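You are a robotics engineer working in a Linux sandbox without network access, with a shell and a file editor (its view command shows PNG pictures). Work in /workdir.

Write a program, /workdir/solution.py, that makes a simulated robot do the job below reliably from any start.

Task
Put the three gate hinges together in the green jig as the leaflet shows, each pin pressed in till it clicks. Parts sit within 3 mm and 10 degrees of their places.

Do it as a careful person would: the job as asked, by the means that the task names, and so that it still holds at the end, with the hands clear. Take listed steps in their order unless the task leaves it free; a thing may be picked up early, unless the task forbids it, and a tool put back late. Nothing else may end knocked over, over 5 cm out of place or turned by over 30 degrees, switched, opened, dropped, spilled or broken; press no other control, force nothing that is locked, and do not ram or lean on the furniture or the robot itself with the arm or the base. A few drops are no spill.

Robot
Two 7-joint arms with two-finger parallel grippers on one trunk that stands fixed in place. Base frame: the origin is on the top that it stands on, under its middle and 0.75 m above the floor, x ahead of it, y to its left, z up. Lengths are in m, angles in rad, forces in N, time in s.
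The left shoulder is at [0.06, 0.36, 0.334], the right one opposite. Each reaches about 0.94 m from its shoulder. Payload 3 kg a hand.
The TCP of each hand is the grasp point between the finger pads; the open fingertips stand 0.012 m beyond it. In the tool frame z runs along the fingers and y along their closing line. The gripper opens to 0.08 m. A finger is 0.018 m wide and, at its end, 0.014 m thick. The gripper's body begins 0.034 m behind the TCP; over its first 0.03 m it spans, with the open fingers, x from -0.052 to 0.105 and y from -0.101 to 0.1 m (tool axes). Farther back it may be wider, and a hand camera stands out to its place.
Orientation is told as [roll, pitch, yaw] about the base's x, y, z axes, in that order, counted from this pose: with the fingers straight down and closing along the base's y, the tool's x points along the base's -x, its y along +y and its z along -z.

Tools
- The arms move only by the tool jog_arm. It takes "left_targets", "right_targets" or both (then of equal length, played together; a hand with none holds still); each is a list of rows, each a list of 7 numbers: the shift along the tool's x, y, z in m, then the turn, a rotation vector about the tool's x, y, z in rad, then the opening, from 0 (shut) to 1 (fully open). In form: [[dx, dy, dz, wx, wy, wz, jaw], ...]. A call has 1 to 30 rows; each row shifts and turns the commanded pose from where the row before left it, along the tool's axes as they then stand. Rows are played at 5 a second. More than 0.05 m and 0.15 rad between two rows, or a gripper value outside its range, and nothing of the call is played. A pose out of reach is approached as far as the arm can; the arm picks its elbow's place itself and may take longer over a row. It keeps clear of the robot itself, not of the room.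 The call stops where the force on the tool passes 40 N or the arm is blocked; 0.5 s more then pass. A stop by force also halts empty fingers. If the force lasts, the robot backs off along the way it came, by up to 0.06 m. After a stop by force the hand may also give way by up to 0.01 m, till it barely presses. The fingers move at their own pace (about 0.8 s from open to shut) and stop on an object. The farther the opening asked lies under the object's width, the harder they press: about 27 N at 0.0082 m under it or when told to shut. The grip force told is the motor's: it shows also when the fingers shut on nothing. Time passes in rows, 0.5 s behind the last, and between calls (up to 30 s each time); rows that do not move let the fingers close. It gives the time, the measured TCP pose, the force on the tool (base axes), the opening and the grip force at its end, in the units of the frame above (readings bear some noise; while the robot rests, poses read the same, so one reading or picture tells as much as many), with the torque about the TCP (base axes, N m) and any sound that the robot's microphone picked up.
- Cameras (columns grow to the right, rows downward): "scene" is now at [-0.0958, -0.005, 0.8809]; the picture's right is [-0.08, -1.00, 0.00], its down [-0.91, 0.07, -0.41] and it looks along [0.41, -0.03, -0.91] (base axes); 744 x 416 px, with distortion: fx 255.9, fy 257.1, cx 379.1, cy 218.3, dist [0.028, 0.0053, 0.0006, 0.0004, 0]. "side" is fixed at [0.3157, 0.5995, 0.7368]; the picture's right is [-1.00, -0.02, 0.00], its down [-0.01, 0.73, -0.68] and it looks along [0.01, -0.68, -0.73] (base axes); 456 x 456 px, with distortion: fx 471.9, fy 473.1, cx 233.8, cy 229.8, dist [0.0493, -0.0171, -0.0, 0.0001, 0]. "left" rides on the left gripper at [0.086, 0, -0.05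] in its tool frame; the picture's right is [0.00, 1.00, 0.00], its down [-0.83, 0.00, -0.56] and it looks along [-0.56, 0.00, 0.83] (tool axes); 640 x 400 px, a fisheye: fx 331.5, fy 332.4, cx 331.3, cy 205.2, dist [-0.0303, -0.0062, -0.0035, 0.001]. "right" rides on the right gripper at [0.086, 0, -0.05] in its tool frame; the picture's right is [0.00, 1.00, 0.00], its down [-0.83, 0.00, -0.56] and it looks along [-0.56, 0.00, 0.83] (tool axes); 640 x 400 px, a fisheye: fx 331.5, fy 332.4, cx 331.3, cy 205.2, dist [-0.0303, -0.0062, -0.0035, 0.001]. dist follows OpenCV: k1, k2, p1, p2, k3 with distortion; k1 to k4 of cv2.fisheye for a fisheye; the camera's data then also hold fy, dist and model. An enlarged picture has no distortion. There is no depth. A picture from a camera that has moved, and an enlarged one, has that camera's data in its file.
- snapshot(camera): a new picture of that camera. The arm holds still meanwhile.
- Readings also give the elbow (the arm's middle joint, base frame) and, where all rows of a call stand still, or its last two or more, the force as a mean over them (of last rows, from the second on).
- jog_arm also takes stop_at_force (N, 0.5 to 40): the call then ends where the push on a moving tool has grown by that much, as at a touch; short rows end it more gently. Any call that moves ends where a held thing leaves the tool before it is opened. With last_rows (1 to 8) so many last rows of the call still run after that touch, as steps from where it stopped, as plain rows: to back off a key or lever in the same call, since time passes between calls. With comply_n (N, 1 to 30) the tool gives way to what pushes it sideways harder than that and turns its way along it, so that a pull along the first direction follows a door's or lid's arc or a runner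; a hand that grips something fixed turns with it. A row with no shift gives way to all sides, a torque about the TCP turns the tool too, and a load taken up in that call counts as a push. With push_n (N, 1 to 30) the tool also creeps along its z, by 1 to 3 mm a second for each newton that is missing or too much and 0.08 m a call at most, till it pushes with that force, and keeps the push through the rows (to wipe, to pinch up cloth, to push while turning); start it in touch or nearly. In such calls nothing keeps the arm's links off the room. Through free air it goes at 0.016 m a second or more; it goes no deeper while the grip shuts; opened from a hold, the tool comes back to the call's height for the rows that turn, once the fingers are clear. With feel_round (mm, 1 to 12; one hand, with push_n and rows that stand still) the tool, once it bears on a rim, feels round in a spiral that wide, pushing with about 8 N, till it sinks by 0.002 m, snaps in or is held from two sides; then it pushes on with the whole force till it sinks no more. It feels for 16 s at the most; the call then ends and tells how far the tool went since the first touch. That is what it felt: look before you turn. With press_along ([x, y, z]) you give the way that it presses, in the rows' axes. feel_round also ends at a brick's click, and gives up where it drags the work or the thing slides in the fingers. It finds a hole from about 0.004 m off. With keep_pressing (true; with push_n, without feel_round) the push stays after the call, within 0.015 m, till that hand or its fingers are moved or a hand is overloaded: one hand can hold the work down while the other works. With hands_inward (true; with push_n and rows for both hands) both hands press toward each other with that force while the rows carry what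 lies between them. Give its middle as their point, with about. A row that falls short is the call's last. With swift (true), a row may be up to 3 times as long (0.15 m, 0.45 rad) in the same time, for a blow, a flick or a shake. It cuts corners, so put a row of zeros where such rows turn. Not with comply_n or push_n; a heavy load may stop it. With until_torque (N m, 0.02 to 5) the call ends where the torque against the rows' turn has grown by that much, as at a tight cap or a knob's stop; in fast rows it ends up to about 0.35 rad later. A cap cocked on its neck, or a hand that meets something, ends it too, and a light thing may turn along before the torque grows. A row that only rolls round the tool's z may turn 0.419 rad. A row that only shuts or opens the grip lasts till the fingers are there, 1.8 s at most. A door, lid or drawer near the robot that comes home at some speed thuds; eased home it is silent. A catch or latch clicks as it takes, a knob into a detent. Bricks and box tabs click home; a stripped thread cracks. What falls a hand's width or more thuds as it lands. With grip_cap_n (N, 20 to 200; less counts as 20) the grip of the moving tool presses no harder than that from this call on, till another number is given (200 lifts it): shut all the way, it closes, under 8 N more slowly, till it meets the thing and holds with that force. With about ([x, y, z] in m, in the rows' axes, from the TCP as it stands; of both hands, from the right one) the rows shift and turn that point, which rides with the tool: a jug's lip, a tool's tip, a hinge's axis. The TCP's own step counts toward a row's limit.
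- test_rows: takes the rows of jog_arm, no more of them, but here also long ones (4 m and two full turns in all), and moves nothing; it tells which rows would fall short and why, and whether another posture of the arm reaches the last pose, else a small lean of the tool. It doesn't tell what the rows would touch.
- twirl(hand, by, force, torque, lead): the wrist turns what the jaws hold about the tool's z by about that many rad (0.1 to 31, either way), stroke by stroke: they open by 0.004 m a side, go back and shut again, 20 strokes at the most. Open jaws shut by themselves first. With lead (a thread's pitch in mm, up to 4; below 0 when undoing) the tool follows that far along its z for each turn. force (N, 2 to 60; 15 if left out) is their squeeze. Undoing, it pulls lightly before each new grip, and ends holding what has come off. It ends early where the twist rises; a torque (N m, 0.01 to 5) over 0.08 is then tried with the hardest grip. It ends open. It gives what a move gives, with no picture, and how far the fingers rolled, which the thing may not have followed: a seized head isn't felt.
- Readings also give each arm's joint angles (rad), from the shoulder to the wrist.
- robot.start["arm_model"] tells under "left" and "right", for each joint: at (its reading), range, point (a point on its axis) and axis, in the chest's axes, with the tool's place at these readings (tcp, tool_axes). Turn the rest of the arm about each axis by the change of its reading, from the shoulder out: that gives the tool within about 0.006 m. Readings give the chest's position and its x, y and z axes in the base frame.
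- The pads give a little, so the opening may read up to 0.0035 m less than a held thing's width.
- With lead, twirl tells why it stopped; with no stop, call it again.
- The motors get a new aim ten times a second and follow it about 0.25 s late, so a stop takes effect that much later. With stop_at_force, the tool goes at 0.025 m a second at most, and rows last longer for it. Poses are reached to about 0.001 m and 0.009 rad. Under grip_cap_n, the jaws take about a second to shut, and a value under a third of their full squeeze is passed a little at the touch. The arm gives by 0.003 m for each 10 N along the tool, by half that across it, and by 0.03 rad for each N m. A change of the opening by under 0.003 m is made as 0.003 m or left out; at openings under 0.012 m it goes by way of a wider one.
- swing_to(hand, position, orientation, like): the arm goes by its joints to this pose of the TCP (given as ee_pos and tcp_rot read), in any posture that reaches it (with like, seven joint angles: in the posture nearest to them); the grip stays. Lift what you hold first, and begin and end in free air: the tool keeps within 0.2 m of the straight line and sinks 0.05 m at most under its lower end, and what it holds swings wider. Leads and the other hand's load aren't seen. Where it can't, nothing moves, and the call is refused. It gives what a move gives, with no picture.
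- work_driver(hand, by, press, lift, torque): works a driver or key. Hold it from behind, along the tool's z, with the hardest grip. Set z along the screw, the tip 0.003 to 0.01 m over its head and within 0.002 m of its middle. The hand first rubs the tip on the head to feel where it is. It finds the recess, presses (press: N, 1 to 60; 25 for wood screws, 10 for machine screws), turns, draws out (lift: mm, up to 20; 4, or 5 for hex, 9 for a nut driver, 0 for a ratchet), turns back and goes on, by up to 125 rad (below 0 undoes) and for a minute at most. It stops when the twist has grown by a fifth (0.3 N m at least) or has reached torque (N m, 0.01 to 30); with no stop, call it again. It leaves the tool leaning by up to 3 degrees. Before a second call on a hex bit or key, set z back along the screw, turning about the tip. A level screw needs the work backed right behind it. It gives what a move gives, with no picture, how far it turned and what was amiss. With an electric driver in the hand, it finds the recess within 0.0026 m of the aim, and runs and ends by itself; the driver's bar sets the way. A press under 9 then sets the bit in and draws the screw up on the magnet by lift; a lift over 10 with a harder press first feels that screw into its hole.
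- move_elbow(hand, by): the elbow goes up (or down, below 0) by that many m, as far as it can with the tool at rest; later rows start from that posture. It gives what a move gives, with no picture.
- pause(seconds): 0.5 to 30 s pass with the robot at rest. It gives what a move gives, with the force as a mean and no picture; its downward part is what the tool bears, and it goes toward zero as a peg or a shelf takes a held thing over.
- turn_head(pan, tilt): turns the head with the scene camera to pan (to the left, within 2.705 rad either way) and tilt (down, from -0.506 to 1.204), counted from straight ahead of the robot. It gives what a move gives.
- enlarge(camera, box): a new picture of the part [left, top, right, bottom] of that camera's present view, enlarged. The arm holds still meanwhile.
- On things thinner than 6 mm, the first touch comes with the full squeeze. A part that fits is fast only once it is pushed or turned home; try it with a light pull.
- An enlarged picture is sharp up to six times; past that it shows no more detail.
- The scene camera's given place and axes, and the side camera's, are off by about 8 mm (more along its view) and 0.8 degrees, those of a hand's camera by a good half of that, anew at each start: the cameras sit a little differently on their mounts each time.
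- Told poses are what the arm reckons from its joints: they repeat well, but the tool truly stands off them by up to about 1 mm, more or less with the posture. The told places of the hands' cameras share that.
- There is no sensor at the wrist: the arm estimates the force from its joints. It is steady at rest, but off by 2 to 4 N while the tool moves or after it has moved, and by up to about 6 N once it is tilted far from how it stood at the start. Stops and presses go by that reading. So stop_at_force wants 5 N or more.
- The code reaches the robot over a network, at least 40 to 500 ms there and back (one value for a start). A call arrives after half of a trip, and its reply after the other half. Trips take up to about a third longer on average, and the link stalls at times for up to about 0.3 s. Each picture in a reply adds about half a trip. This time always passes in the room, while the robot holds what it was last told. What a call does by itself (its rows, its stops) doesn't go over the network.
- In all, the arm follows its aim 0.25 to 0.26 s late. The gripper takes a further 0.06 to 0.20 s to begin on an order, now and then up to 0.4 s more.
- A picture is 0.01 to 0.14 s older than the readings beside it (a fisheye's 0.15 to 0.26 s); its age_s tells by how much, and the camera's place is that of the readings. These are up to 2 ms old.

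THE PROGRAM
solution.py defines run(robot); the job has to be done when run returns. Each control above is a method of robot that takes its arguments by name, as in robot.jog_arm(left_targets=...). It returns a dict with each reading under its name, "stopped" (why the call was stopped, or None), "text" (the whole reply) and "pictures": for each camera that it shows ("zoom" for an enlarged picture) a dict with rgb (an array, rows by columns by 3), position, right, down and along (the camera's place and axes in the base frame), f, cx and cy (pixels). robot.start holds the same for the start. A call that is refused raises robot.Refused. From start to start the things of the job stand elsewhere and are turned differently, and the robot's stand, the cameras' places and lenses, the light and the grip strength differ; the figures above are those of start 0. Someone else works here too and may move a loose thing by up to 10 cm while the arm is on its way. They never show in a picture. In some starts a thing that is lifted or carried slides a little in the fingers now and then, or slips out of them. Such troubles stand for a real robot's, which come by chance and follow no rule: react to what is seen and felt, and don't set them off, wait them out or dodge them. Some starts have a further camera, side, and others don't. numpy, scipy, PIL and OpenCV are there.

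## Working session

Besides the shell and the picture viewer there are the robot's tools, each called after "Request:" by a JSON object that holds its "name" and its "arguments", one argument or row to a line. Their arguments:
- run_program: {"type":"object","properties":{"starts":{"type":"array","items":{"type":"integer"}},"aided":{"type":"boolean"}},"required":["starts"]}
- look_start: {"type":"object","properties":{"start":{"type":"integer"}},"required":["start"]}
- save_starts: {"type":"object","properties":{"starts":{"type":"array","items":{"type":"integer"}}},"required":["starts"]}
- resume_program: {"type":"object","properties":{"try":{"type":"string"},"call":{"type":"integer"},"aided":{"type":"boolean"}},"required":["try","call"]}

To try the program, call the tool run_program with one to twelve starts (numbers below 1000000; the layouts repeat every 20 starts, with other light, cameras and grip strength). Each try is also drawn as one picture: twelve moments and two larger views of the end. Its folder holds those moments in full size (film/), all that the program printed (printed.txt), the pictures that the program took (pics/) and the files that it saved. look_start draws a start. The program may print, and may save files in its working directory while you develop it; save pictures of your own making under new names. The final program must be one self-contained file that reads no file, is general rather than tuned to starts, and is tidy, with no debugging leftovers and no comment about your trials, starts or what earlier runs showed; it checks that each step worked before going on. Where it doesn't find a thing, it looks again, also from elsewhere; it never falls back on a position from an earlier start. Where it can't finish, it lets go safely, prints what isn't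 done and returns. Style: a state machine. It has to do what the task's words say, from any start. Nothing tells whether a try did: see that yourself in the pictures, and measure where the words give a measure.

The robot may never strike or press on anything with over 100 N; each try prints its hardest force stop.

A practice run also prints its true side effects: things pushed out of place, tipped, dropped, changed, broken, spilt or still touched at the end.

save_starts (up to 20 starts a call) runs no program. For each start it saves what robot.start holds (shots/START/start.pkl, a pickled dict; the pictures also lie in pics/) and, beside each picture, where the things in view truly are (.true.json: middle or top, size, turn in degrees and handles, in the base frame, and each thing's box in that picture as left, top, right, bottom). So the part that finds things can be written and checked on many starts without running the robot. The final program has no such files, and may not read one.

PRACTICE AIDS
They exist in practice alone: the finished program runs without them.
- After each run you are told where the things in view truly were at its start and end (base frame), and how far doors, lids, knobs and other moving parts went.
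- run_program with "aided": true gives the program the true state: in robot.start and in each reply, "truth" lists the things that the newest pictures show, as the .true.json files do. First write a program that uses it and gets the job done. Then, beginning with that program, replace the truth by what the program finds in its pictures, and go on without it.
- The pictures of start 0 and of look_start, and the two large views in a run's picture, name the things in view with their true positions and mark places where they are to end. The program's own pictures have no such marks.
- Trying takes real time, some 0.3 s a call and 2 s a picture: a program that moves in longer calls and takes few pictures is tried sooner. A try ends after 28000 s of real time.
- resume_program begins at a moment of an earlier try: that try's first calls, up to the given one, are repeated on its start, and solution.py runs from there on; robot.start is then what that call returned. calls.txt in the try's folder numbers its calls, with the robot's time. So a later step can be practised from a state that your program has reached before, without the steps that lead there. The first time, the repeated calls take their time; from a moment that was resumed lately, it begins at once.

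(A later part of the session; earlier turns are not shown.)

```bash
cd /workdir && cat src/a_head.py src/b_geom.py src/c_kin.py src/d_space.py src/e_rig.py
```

```text
"""Assemble three lift-off gate hinges in their jig."""

from collections import namedtuple

import cv2
import numpy as np
from scipy.ndimage import gaussian_filter1d, maximum_filter1d, minimum_filter1d
from scipy.optimize import least_squares
from scipy.spatial.transform import Rotation

HANDS = ("left", "right")
OTHER = {"left": "right", "right": "left"}
UP = np.array([0.0, 0.0, 1.0])
MM = 0.001


# ---------------------------------------------------------------- poses

POINTING_DOWN = np.diag([-1.0, 1.0, -1.0])


def unit(v):
    return v / (np.linalg.norm(v, axis=-1, keepdims=True) + 1e-12)


def wrap(angle):
    return (angle + np.pi) % (2 * np.pi) - np.pi


def turn(rotvec):
    return Rotation.from_rotvec(rotvec).as_matrix()


def about_z(angle):
    return turn(np.multiply.outer(angle, UP))


def transposed(m):
    return np.swapaxes(m, -1, -2)


def pose(place=(0, 0, 0), axes=np.eye(3)):
    result = np.eye(4)
    result[:3, :3], result[:3, 3] = axes, place
    return result


def standing(x, y, z, yaw=0.0):
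    return pose((x, y, z), about_z(yaw))


def shifted(frame, by):
    return pose(by) @ frame


def inverse(frame):
    return np.linalg.inv(frame)


def apply(frame, points):
    return np.asarray(points) @ frame[:3, :3].T + frame[:3, 3]


def yaw_of(frame):
    return np.arctan2(frame[1, 0], frame[0, 0])


def lean_of(frame):
    return np.arccos(np.clip(frame[2, 2], -1, 1))


def difference(a, b):
    """Shift and turn that lead from pose a to pose b, in the outer axes."""
    return np.r_[b[:3, 3] - a[:3, 3], Rotation.from_matrix(b[:3, :3] @ a[:3, :3].T).as_rotvec()]


def nudged(frame, step):
    """The pose shifted and turned about its own origin, in the outer axes."""
    return pose(frame[:3, 3] + step[:3], turn(step[3:]) @ frame[:3, :3])


# ---------------------------------------------------------------- arm model

LINK_A = (0, 0, 0, 0.0825, -0.0825, 0, 0.088)
LINK_D = (0.333, 0, 0.316, 0, 0.384, 0, 0)
LINK_TWIST = turn(np.outer((0, -1, 1, 1, -1, 1, 1), (np.pi / 2, 0, 0)))
TOOL_LENGTH = 0.207
ARM_FOOT = {"left": np.array([0.06, 0.36, 0.001]), "right": np.array([0.06, -0.36, 0.001])}
JOINT_SIGN = {"left": np.array([-1, 1, -1, -1, -1, -1, -1]), "right": np.array([1, 1, 1, -1, 1, -1, 1])}
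JOINT_ZERO = {"left": np.array([0, 0, 0, 0, 0, np.pi, -np.pi / 4]),
              "right": np.array([0, 0, 0, 0, 0, np.pi, np.pi / 4])}
JOINT_LOW = np.array([-2.862, -1.727, -2.862, 0.105, -2.862, -0.575, -3.647])
JOINT_HIGH = np.array([2.862, 1.727, 2.862, 3.036, 2.862, 3.124, 2.076])

# Balls (x, y, z, radius) that cover the foot, the seven links and the gripper's body.
LINK_BALLS = (
    [(0, 0, .11, .062), (0, 0, .05, .072), (-.08, 0, .05, .075), (.02, .04, 0, .055), (.02, -.04, 0, .055)],
    [(0, -.075, 0, .055), (0, -.03, 0, .058), (0, -.04, -.06, .055), (0, -.015, -.11, .057), (0, 0, -.16, .057)],
    [(0, 0, .03, .058), (0, 0, .075, .055), (0, -.06, .04, .055), (0, -.11, .015, .057), (0, -.16, 0, .057)],
    [(0, 0, -.1, .057), (.02, .01, -.055, .055), (.0825, .06, 0, .053), (.0825, .025, 0, .055)],
    [(0, 0, .025, .055), (0, 0, .06, .053), (-.0825, .1, 0, .056), (-.06, .055, .015, .054)],
    [(0, 0, -.22, .056), (0, .035, -.18, .045), (0, .07, -.13, .036), (0, .085, -.09, .034),
     (0, .09, -.05, .036), (0, .08, 0, .048), (0, .04, 0, .048)],
    [(0, 0, .005, .049), (.045, 0, .005, .047), (.088, .04, 0, .043), (.088, -.01, 0, .045)],
    [(0, 0, .075, .044), (.04, .04, .083, .026), (.058, .058, .083, .022)],
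    [(0, y, -.088, .031) for y in (-.074, -.037, 0, .037, .074)]
    + [(0, y, -.058, .024) for y in (-.08, -.053, -.027, 0, .027, .053, .08)]
    + [(.086, 0, -.055, .022), (.055, 0, -.08, .016)],
)
BALL_LINK = np.array([link for link, balls in enumerate(LINK_BALLS) for _ in balls])
BALLS = np.array([ball for balls in LINK_BALLS for ball in balls])


def link_frames(hand, joints):
    """Frames of the foot, the links and the tool, for each row of joint angles."""
    angles = np.atleast_2d(joints) * JOINT_SIGN[hand] + JOINT_ZERO[hand]
    frames = np.tile(pose(ARM_FOOT[hand]), (len(angles), 9, 1, 1))
    step = np.tile(np.eye(4), (len(angles), 1, 1))
    for i, twist in enumerate(LINK_TWIST):
        step[:, :3, :3] = twist @ about_z(angles[:, i])
        step[:, :3, 3] = twist @ (LINK_A[i], 0, LINK_D[i])
        frames[:, i + 1] = frames[:, i] @ step
    frames[:, 8] = frames[:, 7] @ standing(0, 0, TOOL_LENGTH, np.pi - JOINT_ZERO[hand][6])
    return frames


def postures(hand, tool, count=72):
    """Joint angles that put the tool at a pose, sampled along the last joint."""
    sign, zero = JOINT_SIGN[hand], JOINT_ZERO[hand]
    t7 = np.linspace(JOINT_LOW[6], JOINT_HIGH[6], count) * sign[6] + zero[6]
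    axes6 = tool[:3, :3] @ about_z(zero[6] - np.pi) @ transposed(LINK_TWIST[6] @ about_z(t7))
    wrist = tool[:3, 3] - TOOL_LENGTH * tool[:3, 2] - LINK_A[6] * axes6[:, :, 0]
    back = np.einsum("nji,nj->ni", axes6, ARM_FOOT[hand] + LINK_D[0] * UP - wrist)
    upper, fore = np.hypot(LINK_D[2], LINK_A[3]), np.hypot(LINK_D[4], LINK_A[3])
    cosine = (upper ** 2 + fore ** 2 - (back ** 2).sum(1)) / (2 * upper * fore)
    t4 = (np.arccos(np.clip(cosine, -1, 1)) - np.pi
          - np.arctan2(LINK_A[3], LINK_D[2]) - np.arctan2(LINK_A[3], LINK_D[4]))
    elbow = LINK_TWIST[3] @ about_z(t4)
    shoulder = np.einsum("nji,j->ni", elbow, (-LINK_A[3], 0, -LINK_D[2])) - (LINK_A[4], LINK_D[4], 0)
    sine = back[:, 2] / shoulder[:, 0]
    reached = (np.abs(cosine) < 1) & (np.abs(sine) < 1)
    middle, found = (JOINT_LOW + JOINT_HIGH) / 2, []
    first = np.arcsin(np.clip(sine, -1, 1))
    for t5 in (first, np.pi - first):
        t6 = np.arctan2(shoulder[:, 1], shoulder[:, 0] * np.cos(t5)) - np.arctan2(back[:, 1], back[:, 0])
        axes3 = axes6 @ transposed(elbow @ LINK_TWIST[4] @ about_z(t5) @ LINK_TWIST[5] @ about_z(t6))
        for side in (1, -1):
            t1 = np.arctan2(side * axes3[:, 1, 2], side * axes3[:, 0, 2])
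            t2 = side * np.arccos(np.clip(axes3[:, 2, 2], -1, 1))
            t3 = np.arctan2(side * axes3[:, 2, 1], -side * axes3[:, 2, 0])
            joints = wrap((np.stack([t1, t2, t3, t4, t5, t6, t7], 1) - zero) * sign - middle) + middle
            found.append(joints[reached & (joint_room(joints) > 0)])
    return np.concatenate(found)


def joint_room(joints):
    return np.minimum(joints - JOINT_LOW, JOINT_HIGH - joints).min(-1)


def glide(hand, joints, goals):
    """Postures along straight tool moves (one goal for each row of joints), by least joint motion."""
    joints = np.atleast_2d(joints)
    goals = np.broadcast_to(goals, (len(joints), 4, 4))

    def gap(tools):
        twist = Rotation.from_matrix(goals[:, :3, :3] @ transposed(tools[:, :3, :3])).as_rotvec()
        return np.c_[goals[:, :3, 3] - tools[:, :3, 3], twist]

    steps = 2 + int((np.abs(gap(link_frames(hand, joints)[:, 8])) / ((0.01,) * 3 + (0.1,) * 3)).max())
    track = [joints]
    for left in [*range(steps, 0, -1), 1]:
        frames = link_frames(hand, track[-1])
        axes = frames[:, 1:8, :3, 2] * JOINT_SIGN[hand][:, None]
        rates = np.concatenate([np.cross(axes, frames[:, 8:, :3, 3] - frames[:, 1:8, :3, 3]), axes], 2)
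        weights = np.linalg.solve(transposed(rates) @ rates + 1e-6 * np.eye(6), gap(frames[:, 8])[..., None] / left)
        track.append(track[-1] + (rates @ weights)[..., 0])
    return np.stack(track, 1)


# ---------------------------------------------------------------- free space

SELF_PAIRS = np.nonzero((BALL_LINK[:, None] <= 2) & (BALL_LINK[None] >= 5)
                        | (BALL_LINK[:, None] == 5) & (BALLS[:, None, 2] < -0.1) & (BALL_LINK[None] == 8))
MOVING = BALL_LINK >= 3
GAP_SELF, GAP_ARMS, GAP_THINGS, GAP_JOINT = 0.022, 0.022, 0.004, 0.04


def block(frame, low, high):
    """An obstacle: a box between two corners in the given frame."""
    low, high = np.array(low, float), np.array(high, float)
    return frame @ pose((low + high) / 2), (high - low) / 2


FIXTURES = [
    block(pose(), (-0.11, -0.024, 0), (0.074, 0.024, 0.097)),
    block(pose(), (-0.05, -0.05, 0), (0.05, 0.05, 0.05)),
    block(pose((0, 0, 0.09), turn((0, -0.14, 0))), (-0.025, -0.025, 0), (0.025, 0.025, 0.9)),
    block(pose((-0.1, 0, 0.9)), (-0.08, -0.1, -0.08), (0.08, 0.1, 0.1)),
]


def finger_balls(opening):
    return np.array([(0, side * (opening / 2 + out), z, radius) for side in (-1, 1)
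                     for out, z, radius in ((.007, .003, .009), (.009, -.01, .011), (.016, -.025, .013))])


def ball_places(frames, links, balls):
    frames = frames[:, links]
    return np.einsum("nkij,kj->nki", frames[..., :3, :3], balls[:, :3]) + frames[..., :3, 3]


def box_gaps(places, radii, boxes):
    """Least distance between balls and boxes, for each row of places."""
    least = np.full(len(places), np.inf)
    for frame, half in boxes:
        outside = np.abs((places - frame[:3, 3]) @ frame[:3, :3]) - half
        gaps = np.linalg.norm(np.maximum(outside, 0), axis=2) + np.minimum(outside.max(2), 0) - radii
        least = np.minimum(least, gaps.min(1))
    return least


class Space:
    """Where one arm may go while the other stands still.

    extra are the balls that ride on the tool: its fingers and its load. A bolder arm goes nearer to things."""

    def __init__(self, hand, other_joints, boxes, extra, boldness=3.0):
        self.hand, self.boxes, self.extra, self.boldness = hand, FIXTURES + boxes, extra, boldness
        frames = link_frames(OTHER[hand], np.zeros(7) if other_joints is None else other_joints)
        balls = np.r_[np.c_[ball_places(frames, BALL_LINK, BALLS)[0], BALLS[:, 3]], [(*frames[0, 8, :3, 3], 0.06)]]
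        if other_joints is None:
            balls = balls[:len(LINK_BALLS[0])]
        self.other, self.other_radii = balls[:, :3], balls[:, 3]

    def slack(self, joints):
        """How much more room than needed each posture leaves (below 0: too little)."""
        joints = np.atleast_2d(joints)
        frames = link_frames(self.hand, joints)
        places, radii = ball_places(frames, BALL_LINK, BALLS), BALLS[:, 3]
        a, b = SELF_PAIRS
        own = (np.linalg.norm(places[:, a] - places[:, b], axis=2) - radii[a] - radii[b]).min(1)
        places = np.concatenate([places[:, MOVING], ball_places(frames, [8] * len(self.extra), self.extra)], 1)
        radii = np.r_[radii[MOVING], self.extra[:, 3]]
        squares = (places ** 2).sum(2)[..., None] + (self.other ** 2).sum(1) - 2 * places @ self.other.T
        arms = ((np.sqrt(np.abs(squares)) - self.other_radii).min(2) - radii).min(1)
        things = np.minimum(box_gaps(places, radii, self.boxes), (places[..., 2] - radii).min(1))
        return np.min([own - GAP_SELF, arms - GAP_ARMS, self.boldness * (things - GAP_THINGS),
                       0.25 * (joint_room(joints) - GAP_JOINT)], axis=0)

    def route(self, start, goal, tries=900):
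        """Postures between which the joints may move straight; None where there is no way."""
        ends = np.array([start, goal])
        end_slack = self.slack(ends)
        end_tools = link_frames(self.hand, ends)[:, 8, :3, 3]

        def clear(way):
            away = np.linalg.norm(link_frames(self.hand, way)[:, None, 8, :3, 3] - end_tools, axis=2)
            wanted = np.minimum((end_slack - 0.002 + 0.1 * away).min(1), 0.012)
            return (self.slack(way) >= wanted).all()

        def straight(a, b):
            way = np.linspace(a, b, 3 + int(np.abs(b - a) @ (12, 12, 12, 12, 6, 6, 4)))
            return clear(way[1::4]) and clear(way)

        def length(way):
            return (np.linalg.norm(np.diff(way, axis=0) * (1, 1, 1, 1, .6, .6, .3), axis=1) + 0.1).sum()

        if straight(start, goal):
            return [goal]
        random, trees, ways = np.random.default_rng(0), ([[start]], [[goal]]), []
        for attempt in range(tries):
            via = start + (goal - start) * random.uniform() + random.normal(size=7) * random.uniform(0.05, 0.25 + attempt / tries)
            if not clear(via[None]):
                continue
            links = []
            for tree in trees:
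                nearest = tree[:1] + sorted(tree[1:], key=lambda way: length([way[-1], via]))[:3]
                link = next((way + [via] for way in nearest if straight(way[-1], via)), None)
                if link:
                    tree.append(link)
                    links.append(link)
            if len(links) == 2:
                ways.append(links[0] + links[1][-2::-1])
            if len(ways) >= 8:
                break
        if not ways:
            return None
        way, i = min(ways, key=length), 1
        while i < len(way) - 1:
            if straight(way[i - 1], way[i + 1]):
                del way[i]
            else:
                i += 1
        return way[1:]


# ---------------------------------------------------------------- robot

FULL_OPENING = 0.08
REST_POSTURES = np.array([(a, -0.45, heading - a, 2.0, 0, 1.55, 0)
                          for a, heading in ((0, 0), (.3, 0), (-.3, 0), (.6, 0), (-.6, 0), (1., 0), (-1., 0))])


class Trouble(Exception):
    """A step did not go as intended."""


class Rig:
    """The two arms, moved in the base frame."""

    def __init__(self, robot):
        self.robot, self.reading = robot, robot.start
        self.aim = {hand: FULL_OPENING for hand in HANDS}

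    def call(self, tool, **arguments):
        try:
            reply = getattr(self.robot, tool)(**arguments)
        except self.robot.Refused as refusal:
            raise Trouble(f"{tool} was refused: {refusal}") from None
        if "left_ee_pos" in reply:
            self.reading = reply
        return reply

    def tool(self, hand):
        axes = Rotation.from_euler("xyz", self.reading[hand + "_tcp_rot"]).as_matrix()
        return pose(self.reading[hand + "_ee_pos"], axes @ POINTING_DOWN)

    def joints(self, hand):
        return np.array(self.reading[hand + "_joint angles"])

    def opening(self, hand):
        return self.reading[hand + "_gripper_width"]

    def force(self, hand):
        return np.array(self.reading.get(hand + "_mean force", self.reading[hand + "_force"]))

    def play(self, hand, rows, **options):
        jaw = float(np.clip(self.aim[hand] / FULL_OPENING, 0, 1))
        rows = [[*map(float, row), jaw] for row in rows]
        return self.call("jog_arm", **{hand + "_targets": rows}, **options)

    def jog(self, hand, *goals, stride=0.02, **options):
        """Move the tool straight from pose to pose."""
        tool, rows = self.tool(hand), []
        for goal in goals:
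            gap = difference(tool, goal)
            count = 1 + int(max(np.linalg.norm(gap[:3]) / stride, np.linalg.norm(gap[3:]) / 0.1))
            axes = turn(np.outer(np.arange(count) / count, gap[3:])) @ tool[:3, :3]
            rows.extend(np.c_[gap[:3] @ axes, gap[3:] @ axes] / count)
            tool = goal
        return self.play(hand, rows, **options)

    def set_opening(self, hand, opening, **options):
        self.aim[hand] = opening
        return self.play(hand, np.zeros((1, 6)), **options)

    def swing(self, hand, joints):
        """Move the joints straight to a posture, in pieces short enough for the robot to accept.

        Gives how far the joints ended from it."""
        way = np.linspace(self.joints(hand), joints, 25)
        tools = link_frames(hand, way)[:, 8]
        done, end = 0, len(way) - 1
        while done < end:
            places = tools[done:end + 1, :3, 3]
            stray = np.linalg.norm(places - np.linspace(places[0], places[-1], len(places)), axis=1).max()
            if stray > 0.15 or places[:, 2].min() < places[[0, -1], 2].min() - 0.035:
                end -= 1
                continue
            angles = Rotation.from_matrix(tools[end, :3, :3] @ POINTING_DOWN).as_euler("xyz")
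            try:
                reply = self.call("swing_to", hand=hand, position=tools[end, :3, 3].tolist(),
                                  orientation=angles.tolist(), like=way[end].tolist())
            except Trouble:
                if end == done + 1:
                    raise
                end = done + max(1, (end - done) // 3)
                continue
            if reply["stopped"]:
                raise Trouble(reply["stopped"])
            done, end = end, len(way) - 1
        return np.abs(self.joints(hand) - joints).max()
```

```bash
cd /workdir && cat src/f_shape.py src/g_things.py src/h_sight.py
```

```text
# ---------------------------------------------------------------- shapes

class Shape:
    """The edges and the solid pieces of a thing, in its own frame."""

    def __init__(self):
        self.edges, self.solids, self.rods, self.balls = [], [], [], []

    def line(self, a, b, count=12):
        a, b = np.array(a, float), np.array(b, float)
        self.edges.append(np.c_[np.linspace(a, b, count + 2)[1:-1], np.tile(unit(b - a), (count, 1))])

    def frame(self, corners, count=12):
        for a, b in zip(corners, np.roll(corners, 1, 0)):
            self.line(a, b, count)

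    def ring(self, radius, z, centre=(0, 0), gap=0.0, count=48):
        angle = gap + (np.arange(count) + 0.5) * 2 * (np.pi - gap) / count
        out = np.c_[np.cos(angle), np.sin(angle), 0 * angle]
        self.edges.append(np.c_[(*centre, z) + radius * out, np.cross(UP, out)])

    def slab(self, low, high):
        middle, half = np.add(high, low) / 2, np.subtract(high, low) / 2
        self.solids.append(lambda p: (np.abs(p - middle) - half).max(-1))

    def rod(self, radius, low, high, centre=(0, 0), bore=-1.0, outlined=True):
        def distance(p):
            out = np.hypot(p[..., 0] - centre[0], p[..., 1] - centre[1])
            return np.max([out - radius, bore - out, low - p[..., 2], p[..., 2] - high], axis=0)
        self.solids.append(distance)
        if outlined:
            self.rods.append((radius, low, high, np.array(centre)))

    def ball(self, radius, z):
        self.solids.append(lambda p: np.linalg.norm(p - z * UP, axis=-1) - radius)
        self.balls.append((radius, z * UP))

    def outline(self, eye):
        """Points and directions of the edges, with the silhouettes seen from eye."""
        extra = Shape()
        for radius, low, high, centre in self.rods:
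            dx, dy = eye[:2] - centre
            spread = np.arccos(min(1.0, radius / np.hypot(dx, dy)))
            for angle in np.arctan2(dy, dx) + np.array([-spread, spread]):
                side = centre + radius * np.array([np.cos(angle), np.sin(angle)])
                extra.line((*side, low), (*side, high), 12)
        for radius, centre in self.balls:
            toward, near = unit(eye - centre), radius / np.linalg.norm(eye - centre)
            across = unit(np.cross(toward, (0.01, 0.02, 1)))
            out = turn(np.outer(np.arange(40) * np.pi / 20, toward)) @ across
            extra.edges.append(np.c_[centre + radius * (near * toward + np.sqrt(1 - near ** 2) * out), np.cross(toward, out)])
        edges = np.concatenate(self.edges + extra.edges)
        return edges[:, :3], edges[:, 3:]

    def hides(self, points, eye, margin):
        """Which points lie behind this shape, grown by margin."""
        steps = np.geomspace(0.001, 0.16, 44)
        rays = points[:, None] + steps[:, None] * unit(eye - points)[:, None]
        hidden = np.zeros(len(points), bool)
        for distance in self.solids:
            hidden |= (distance(rays) < margin).any(1)
        return hidden


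# ---------------------------------------------------------------- the things of the job

SIZES = ("small", "medium", "large")
BARREL_RADIUS = np.array([10.5, 12.0, 13.5]) * MM
BARREL_HEIGHT = np.array([42.0, 49.0, 56.0]) * MM
BLADE_REACH = np.array([52.5, 61.0, 69.5]) * MM
PIN_RADIUS = np.array([6.0, 7.0, 8.0]) * MM
PIN_LENGTH, PIN_DEPTH, WASHER_HEIGHT = 52 * MM, 26 * MM, 5 * MM
PLATE_TOP, SOCKET_TOP, BOARD_TOP, PIN_BLOCK_TOP, POST_TOP = 12 * MM, 28 * MM, 11 * MM, 27 * MM, 20 * MM
JIG_HALF = np.array([0.065, 0.13])
SOCKETS = np.array([(-0.015, y) for y in (0.085, 0.0, -0.085)])
LEAFLET_HALF_WIDTH, LEAFLET_LENGTH, LEAFLET_LEAN = 0.21, 0.306, np.radians(30)


def rectangle(x0, x1, y0, y1, z):
    return np.array([(x0, y0, z), (x1, y0, z), (x1, y1, z), (x0, y1, z)])


def gripper_shape(opening):
    shape = Shape()
    shape.slab((-0.022, -0.104, -0.1), (0.022, 0.104, -0.035))
    for side in (-1, 1):
        for inner, outer, back, front in ((0.0005, 0.015, -0.011, 0.0125), (0.009, 0.028, -0.04, -0.008)):
            low, high = sorted(side * (opening / 2 + np.array([inner, outer])))
            shape.slab((-0.0105, low, back), (0.0105, high, front))
    return shape


def jig_shape():
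    """The jig, with x along its slots."""
    shape = Shape()
    x, y = JIG_HALF - 1.25 * MM
    shape.frame(rectangle(-x, x, -y, y, PLATE_TOP), 24)
    shape.slab((-x, -y, 0), (x, y, PLATE_TOP))
    for centre, radius in zip(SOCKETS, BARREL_RADIUS):
        for wider, z in ((5.6, SOCKET_TOP), (2.0, SOCKET_TOP), (0.46, SOCKET_TOP - 1.5 * MM), (5.6, PLATE_TOP)):
            shape.ring(radius + wider * MM, z, centre, gap=0.45, count=40)
        shape.rod(radius + 5.6 * MM, PLATE_TOP, SOCKET_TOP, centre, bore=radius + 2 * MM)
        near, far = centre[0] + 35.9 * MM, centre[0] + 50.05 * MM
        for side in (-1, 1):
            low, high = sorted(centre[1] + side * np.array([4.54, 8.07]) * MM)
            for z in (PLATE_TOP, 23 * MM):
                shape.frame(rectangle(near, far, low, high, z), 4)
            shape.slab((near, low - 2 * MM * (side > 0), 0), (far, high + 2 * MM * (side < 0), 20 * MM))
            shape.slab((near, low, 0), (far, high, 23 * MM))
    return shape


def leaf_shape(size, upper, with_blade=True):
    """A leaf standing on its foot, with x along the blade."""
    shape, radius, height = Shape(), BARREL_RADIUS[size], BARREL_HEIGHT[size]
    bore, notch = PIN_RADIUS[size] + 0.2 * MM, 0.2 * with_blade
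    shape.ring(radius, 0.5 * MM, gap=notch)
    if upper:
        shape.rod(radius, 0.5 * MM, height - 0.9 * MM)
        shape.ring(radius, height - 0.9 * MM, gap=notch)
        shape.ball(0.61 * radius, height + 2.5 * MM + 0.515 * radius)
    else:
        shape.rod(radius, 0.5 * MM, height - 0.5 * MM, bore=bore + 0.8 * MM)
        shape.ring(radius - 0.1 * MM, height - 0.3 * MM, gap=notch)
        shape.ring(bore + 0.8 * MM, height, count=36)
        shape.ring(bore, height - 0.8 * MM, count=24)
    if with_blade:
        end, low, high = BLADE_REACH[size] - 0.2 * MM, 0.3 * MM, height - 0.35 * MM
        for y in (-1.95 * MM, 1.95 * MM):
            shape.line((radius, y, low), (end, y, low), 16)
            shape.line((radius, y, high), (end, y, high), 20)
            shape.line((end, y, low), (end, y, high), 12)
        shape.line((end, -2 * MM, high), (end, 2 * MM, high), 3)
        shape.slab((radius - MM, -1.95 * MM, 0), (end, 1.95 * MM, high))
    return shape


def pin_shape(size):
    shape, radius = Shape(), PIN_RADIUS[size]
    shape.rod(radius, MM, PIN_LENGTH - MM)
    shape.ring(radius, 0.7 * MM)
    shape.ring(radius, PIN_LENGTH - MM)
    shape.ring(radius - MM, PIN_LENGTH)
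    return shape


def washer_shape(size):
    shape, radius, bore = Shape(), BARREL_RADIUS[size] - 0.25 * MM, PIN_RADIUS[size] + 0.4 * MM
    shape.rod(radius, 0, WASHER_HEIGHT, bore=bore + 0.8 * MM, outlined=False)
    shape.ring(radius, 0.2 * MM)
    shape.ring(radius, WASHER_HEIGHT - 0.2 * MM)
    shape.ring(bore + 0.8 * MM, WASHER_HEIGHT)
    return shape


class Part:
    """A loose part: what it is, where it belongs in the jig and where it was last seen."""

    def __init__(self, kind, size):
        self.kind, self.size, self.name = kind, size, f"{SIZES[size]} {kind}"
        self.frame, self.seated = None, False
        self.radius, self.height, self.reach = BARREL_RADIUS[size], BARREL_HEIGHT[size], 0.0
        shoulder = PLATE_TOP + BARREL_HEIGHT[size]
        pin_top = shoulder - PIN_DEPTH + PIN_LENGTH
        if kind == "pin":
            self.shape = self.core = pin_shape(size)
            self.radius, self.height, self.grip_level = PIN_RADIUS[size], PIN_LENGTH, PIN_LENGTH - 6 * MM
            self.store_level, level, self.mouth = BOARD_TOP, shoulder - PIN_DEPTH, shoulder
        elif kind == "washer":
            self.shape = self.core = washer_shape(size)
            self.radius, self.height, self.grip_level = self.radius - 0.25 * MM, WASHER_HEIGHT, WASHER_HEIGHT / 2
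            self.store_level, level, self.mouth = POST_TOP, shoulder, pin_top
        else:
            upper = kind == "upper leaf"
            self.shape, self.core = leaf_shape(size, upper), leaf_shape(size, upper, with_blade=False)
            self.reach, self.store_level = BLADE_REACH[size], BOARD_TOP
            self.grip_level = self.height - (5 if upper else 8) * MM
            self.height += upper * (2.5 * MM + 1.125 * self.radius)
            level, self.mouth = (shoulder + WASHER_HEIGHT, pin_top) if upper else (PLATE_TOP, SOCKET_TOP)
        self.seat = standing(*SOCKETS[size], level, np.pi * (kind == "upper leaf"))

    def corners(self, frame):
        r = self.radius
        points = [*rectangle(-r, r, -r, r, 0), *rectangle(-r, r, -r, r, self.height)]
        return apply(frame, points + [(self.reach, 0, 0), (self.reach, 0, self.grip_level)])

    def boxes(self):
        r = self.radius
        boxes = [block(self.frame, (-r, -r, 0), (r, r, self.height))]
        if self.reach:
            boxes.append(block(self.frame, (0, -2 * MM, 0), (self.reach, 2 * MM, BARREL_HEIGHT[self.size])))
        return boxes

    def balls(self, in_hand):
        """Balls in the tool's frame that cover the part while it is held."""
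        r = self.radius
        levels = np.linspace(min(r, self.height) / 2, self.height - min(r, self.height) / 2, 3)
        middles = [(x, 0, z) for x in np.linspace(0, self.reach - r / 2, 4 if self.reach else 1) for z in levels]
        return np.c_[apply(in_hand, middles), np.full(len(middles), 1.1 * r)]

    def grips(self):
        """Poses of the tool in the part's frame from which it can be held, each with a cost."""
        if self.reach:
            spins = [(np.radians(180 + by), abs(by) / 300) for by in (0, -15, 15, -30, 30)]
            spins += [(np.radians(by), 0.8) for by in (0, -30, 30)]
        else:
            spins = [(spin, 0.0) for spin in np.arange(18) * np.pi / 9]
        leans = (0, -8, 8, -16, 16) if self.kind == "washer" else (0, -10, 10)
        back = pose((0, 0, -7.5 * MM * (self.kind == "washer")))
        return [(standing(0, 0, self.grip_level, spin) @ pose(axes=POINTING_DOWN @ turn((0, np.radians(lean), 0))) @ back,
                 cost + abs(lean) / 25, lean) for spin, cost in spins for lean in leans]


class Bench:
    """What is known of the things on the top."""

    def __init__(self):
        self.parts = [Part(kind, size) for kind in ("lower leaf", "pin", "washer", "upper leaf") for size in range(3)]
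        self.jig_shape, self.jig, self.leaflet = jig_shape(), None, None
        self.surveyed = False

    def stack(self, size):
        return [part for part in self.parts if part.size == size and part.seated]

    def boxes(self, without=()):
        """The obstacles for the arms; where the things are not known yet, the room that they may take."""
        known = [part for part in self.parts if part.frame is not None]
        side = max([0.58] + [0.115 - part.frame[1, 3] for part in known])
        boxes = [block(pose(), (-1, -2, 0), (1, -side, 2)), block(pose(), (0.63, -1, 0), (1, 1, 2))]
        if self.leaflet is None:
            boxes.append(block(pose(), (0.1, -1, 0), (1, 1, 0.28)))
        else:
            face = self.leaflet @ pose(axes=turn((0, LEAFLET_LEAN, 0)))
            boxes.append(block(face, (-0.005, -LEAFLET_HALF_WIDTH - 0.005, 0), (0.05, LEAFLET_HALF_WIDTH + 0.005, LEAFLET_LENGTH)))
        if not self.surveyed:
            boxes.append(block(pose(), (0.1, -1, 0), (1, 1, 0.09)))
        if self.jig is not None:
            boxes.append(block(self.jig, (*-JIG_HALF, 0), (*JIG_HALF, PLATE_TOP)))
        return boxes + [box for part in known if part not in without for box in part.boxes()]

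    def screens(self, near, without=()):
        """The shapes that may hide something at the place near."""
        return [(part.shape, part.frame) for part in self.parts if part.frame is not None and part not in without
                and np.linalg.norm(part.frame[:2, 3] - near[:2, 3]) < 0.12]


# ---------------------------------------------------------------- fitting shapes to pictures

DIRECTIONS = 12


def camera_pose(picture):
    axes = Rotation.from_matrix(np.array([picture[k] for k in ("right", "down", "along")], float).T)
    return pose(picture["position"], axes.as_matrix())


def sample(image, pixels):
    pixels = np.asarray(pixels, np.float32)
    return cv2.remap(image, pixels[..., 0], pixels[..., 1], cv2.INTER_LINEAR, borderMode=cv2.BORDER_REPLICATE)


def edge_maps(image):
    """For each direction of an edge's normal, how clearly each pixel shows such an edge (0 to 1)."""
    image = cv2.GaussianBlur(np.sqrt(image + 10), (0, 0), 0.6)
    gx, gy = (cv2.Sobel(image, cv2.CV_32F, 1 - i, i, scale=1 / 8) for i in range(2))
    xx, xy, yy = (gx * gx).sum(2), (gx * gy).sum(2), (gy * gy).sum(2)
    size = np.sqrt(xx + yy) + 1e-6
    clear = size / (size + 0.08 + cv2.blur(size, (7, 7)))
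    angle = np.arange(DIRECTIONS, dtype=np.float32)[:, None, None] * np.float32(np.pi / DIRECTIONS)
    along = (xx * np.cos(angle) ** 2 + xy * np.sin(2 * angle) + yy * np.sin(angle) ** 2) / size ** 2
    return clear * (along ** 6 - 0.15)


class View:
    """A picture from a hand camera, with the pose that the arm reckons for it."""

    def __init__(self, picture, told_mount, mount, opening):
        self.image = np.asarray(picture["rgb"], np.float32)
        self.tool = camera_pose(picture) @ inverse(told_mount)
        self.mount, self.opening = mount, opening
        self.focal = np.array([picture["f"], picture.get("fy", picture["f"])])
        self.centre = np.array([picture["cx"], picture["cy"]])
        self.fisheye = picture["dist"] if picture.get("model") == "fisheye" else None
        self.size = np.array(self.image.shape[1::-1])

    @property
    def camera(self):
        return self.tool @ self.mount

    def pixels(self, points):
        """Where points, given in the camera's frame, show in the picture."""
        if self.fisheye is None:
            return points[..., :2] / np.maximum(points[..., 2:], 1e-3) * self.focal + self.centre
        out = np.linalg.norm(points[..., :2], axis=-1, keepdims=True) + 1e-9
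        angle = np.arctan2(out, points[..., 2:])
        bent = angle * np.polyval([*self.fisheye[::-1], 1], angle ** 2)
        return points[..., :2] * bent / out * self.focal + self.centre

    def holds(self, pixels, border=3):
        return ((pixels > border) & (pixels < self.size - 1 - border)).all(-1)


class Trace:
    """The edges of a shape that a view shows, if the shape stands at a given frame."""

    def __init__(self, view, shape, frame, screens):
        self.view = view
        camera = view.camera
        eye = apply(inverse(frame), camera[:3, 3])
        points, ways = shape.outline(eye)
        local = inverse(camera) @ frame
        shown = np.flatnonzero(view.holds(view.pixels(apply(local, points))))
        shown = shown[~shape.hides(points[shown], eye, -0.1 * MM)]
        for other, place in [*screens, (gripper_shape(view.opening), view.tool)]:
            into = inverse(place) @ frame
            shown = shown[~other.hides(apply(into, points[shown]), apply(into, eye), 0.0)]
        self.shown, self.points, self.ways = shown, points[shown], ways[shown]
        self.scale = view.focal[0] / np.median(np.linalg.norm(points - eye, axis=1))

    def pixels(self, local):
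        return self.view.pixels(apply(local, self.points))

    def normals(self, local):
        way = self.view.pixels(apply(local, self.points + 0.1 * MM * self.ways)) - self.pixels(local)
        return unit(way[:, ::-1] * (1, -1))

    def offsets(self, local, reach):
        """How far across each edge point the picture shows an edge (pixels), and how clearly."""
        if not len(self.points):
            return np.zeros(0), np.zeros(0)
        pixels, normals = self.pixels(local), self.normals(local)
        reach = max(reach * self.scale, 0.9)
        pace = max(1.0, reach / 6)
        steps = pace * np.arange(-int(2.5 * reach / pace) - 5, int(2.5 * reach / pace) + 6)
        across = pixels[:, None] + steps[:, None] * normals[:, None]
        along = normals[:, None, ::-1] * (1, -1) * max(0.8, 0.2 * MM * self.scale)
        profile = sum(sample(self.view.image, across + k * along) for k in range(-2, 3)) / 5
        profile = gaussian_filter1d(profile, 1.0, axis=1, mode="nearest")
        slope = np.linalg.norm(np.gradient(profile, axis=1), axis=2) / np.sqrt(profile.mean(2) + 10)
        before, at, after = slope[:, :-2], slope[:, 1:-1], slope[:, 2:]
        floor = minimum_filter1d(slope, 9, axis=1)[:, 1:-1]
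        rise = (at - floor) * ((at > before) & (at >= after))
        clear = rise ** 2 / (rise ** 2 + (0.1 + 0.15 * maximum_filter1d(slope, 9, axis=1)[:, 1:-1]) ** 2)
        places = steps[1:-1] + pace * np.clip((after - before) / (4 * at - 2 * before - 2 * after + 1e-9), -1, 1)
        best = np.arange(len(pixels)), (clear * np.exp(-0.5 * (places / reach) ** 2)).argmax(1)
        return places[best], clear[best]


def settle(traces, locals_of, values, spreads, reaches=(0.8 * MM, 0.5 * MM, 0.3 * MM, 0.2 * MM)):
    """Adjust values till the traces lie on edges; locals_of(values) gives their frames in the cameras.

    Values are expected within spreads of zero. Gives them with the share of edge points that is borne out."""
    values = np.array(values, float)
    for reach in reaches:
        rows, gaps, weights, widths = [], [], [], []
        trials = [locals_of(values + step) for step in np.diag(np.full(len(values), 1e-5))]
        for i, (trace, local) in enumerate(zip(traces, locals_of(values))):
            gap, clear = trace.offsets(local, reach)
            moves = np.stack([trace.pixels(trial[i]) for trial in trials], 2) - trace.pixels(local)[..., None]
            rows.append(np.einsum("ni,nij->nj", trace.normals(local), moves) / 1e-5 / trace.scale)
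            gaps.append(gap / trace.scale)
            weights.append(clear)
            widths.append(np.full(len(gap), 0.6 / trace.scale))
        rows, gaps, weights, widths = map(np.concatenate, (rows, gaps, weights, widths))
        step = np.zeros(len(values))
        for narrowing in (1.0, 0.7, 0.5, 0.5):
            width = np.maximum(reach * narrowing, widths)
            weight = weights / (1 + ((gaps - rows @ step) / width) ** 2) ** 2 / (4 * width) ** 2
            normal = rows.T @ (weight[:, None] * rows) + np.diag(spreads ** -2.0)
            step = np.linalg.solve(normal, rows.T @ (weight * gaps) - values / spreads ** 2)
        values = values + step
    borne = weights * np.exp(-0.5 * ((gaps - rows @ step) / np.maximum(0.15 * MM, widths)) ** 2)
    return values, borne.sum() / max(len(borne), 30)


def likely_shifts(traces, locals_of, spreads, grain, count):
    """The few sets of values, within about twice their spreads, that best lay the traces on edges."""
    origin, random, tables = np.zeros(len(spreads)), np.random.default_rng(0), []
    trials = [locals_of(step * 0.1) for step in np.diag(spreads)]
    for i, (trace, local) in enumerate(zip(traces, locals_of(origin))):
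        shrink = min(1.0, 1 / (grain * trace.scale))
        maps = edge_maps(cv2.resize(trace.view.image, None, fx=shrink, fy=shrink, interpolation=cv2.INTER_AREA))
        normals, pixels = trace.normals(local), trace.pixels(local)
        layer = np.round(np.arctan2(normals[:, 1], normals[:, 0]) * DIRECTIONS / np.pi).astype(int) % DIRECTIONS
        moves = np.stack([trace.pixels(trial[i]) - pixels for trial in trials]) * 10 * shrink
        tables.append((np.pad(maps, ((0, 0), (1, 1), (1, 1))), layer, (pixels + 0.5) * shrink + 1, moves))

    def merits(shifts):
        total = 0.0
        for maps, layer, pixels, moves in tables:
            places = (pixels + np.tensordot(shifts, moves, 1)).astype(int)
            columns, rows = np.clip(places[..., 0], 0, maps.shape[2] - 1), np.clip(places[..., 1], 0, maps.shape[1] - 1)
            total = total + maps[layer, rows, columns].sum(1)
        return total / max(30, sum(len(table[1]) for table in tables)) - 0.004 * (shifts ** 2).sum(1)

    moves = np.concatenate([table[3] for table in tables], 1).reshape(len(spreads), -1)
    metric = moves @ moves.T / max(1, moves.shape[1] / 2)
    blur = np.linalg.cholesky(np.linalg.inv(metric + np.eye(len(spreads))))
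    shifts = random.normal(size=(4000, len(spreads))) * random.uniform(0.3, 1.5, (4000, 1))
    for keep, wander in ((200, 2.0), (100, 1.0), (60, 0.5)):
        shifts = shifts[np.argsort(-merits(shifts))[:keep]]
        near = np.repeat(shifts, 10, 0)
        shifts = np.r_[shifts, near + wander * random.normal(size=near.shape) @ blur.T]
    found = []
    for shift in shifts[np.argsort(-merits(shifts))]:
        if len(found) < count and all((shift - other) @ metric @ (shift - other) > 1 for other in found):
            found.append(shift)
    return [shift * spreads for shift in found]


def locate(views, shape, frame, spreads, screens=(), axes=np.eye(3), grain=0.7 * MM):
    """The frame near the given one in which the views best show the shape, and how well they do (0 to 1).

    spreads tell how far off it may be: three shifts along, then three turns about, the given axes."""
    spreads, basis = np.maximum(spreads, 1e-6), np.kron(np.eye(2), axes)

    def placed(values):
        return nudged(frame, basis @ values)

    def locals_of(values):
        return [inverse(view.camera) @ placed(values) for view in views]

    def traces_at(values):
        return [Trace(view, shape, placed(values), screens) for view in views]

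    origin = np.zeros(6)
    traces = traces_at(origin)
    if sum(len(trace.points) for trace in traces) < 10:
        return frame, 0.0
    fits = [settle(traces_at(values), locals_of, values, spreads)
            for values in likely_shifts(traces, locals_of, spreads, grain, 4)]
    fits.append(settle(traces, locals_of, origin, spreads))
    values, _ = max(fits, key=lambda fit: fit[1] - 0.004 * ((fit[0] / spreads) ** 2).sum())
    values, share = settle(traces_at(values), locals_of, values, spreads, (0.3 * MM, 0.2 * MM, 0.2 * MM))
    return placed(values), share
```

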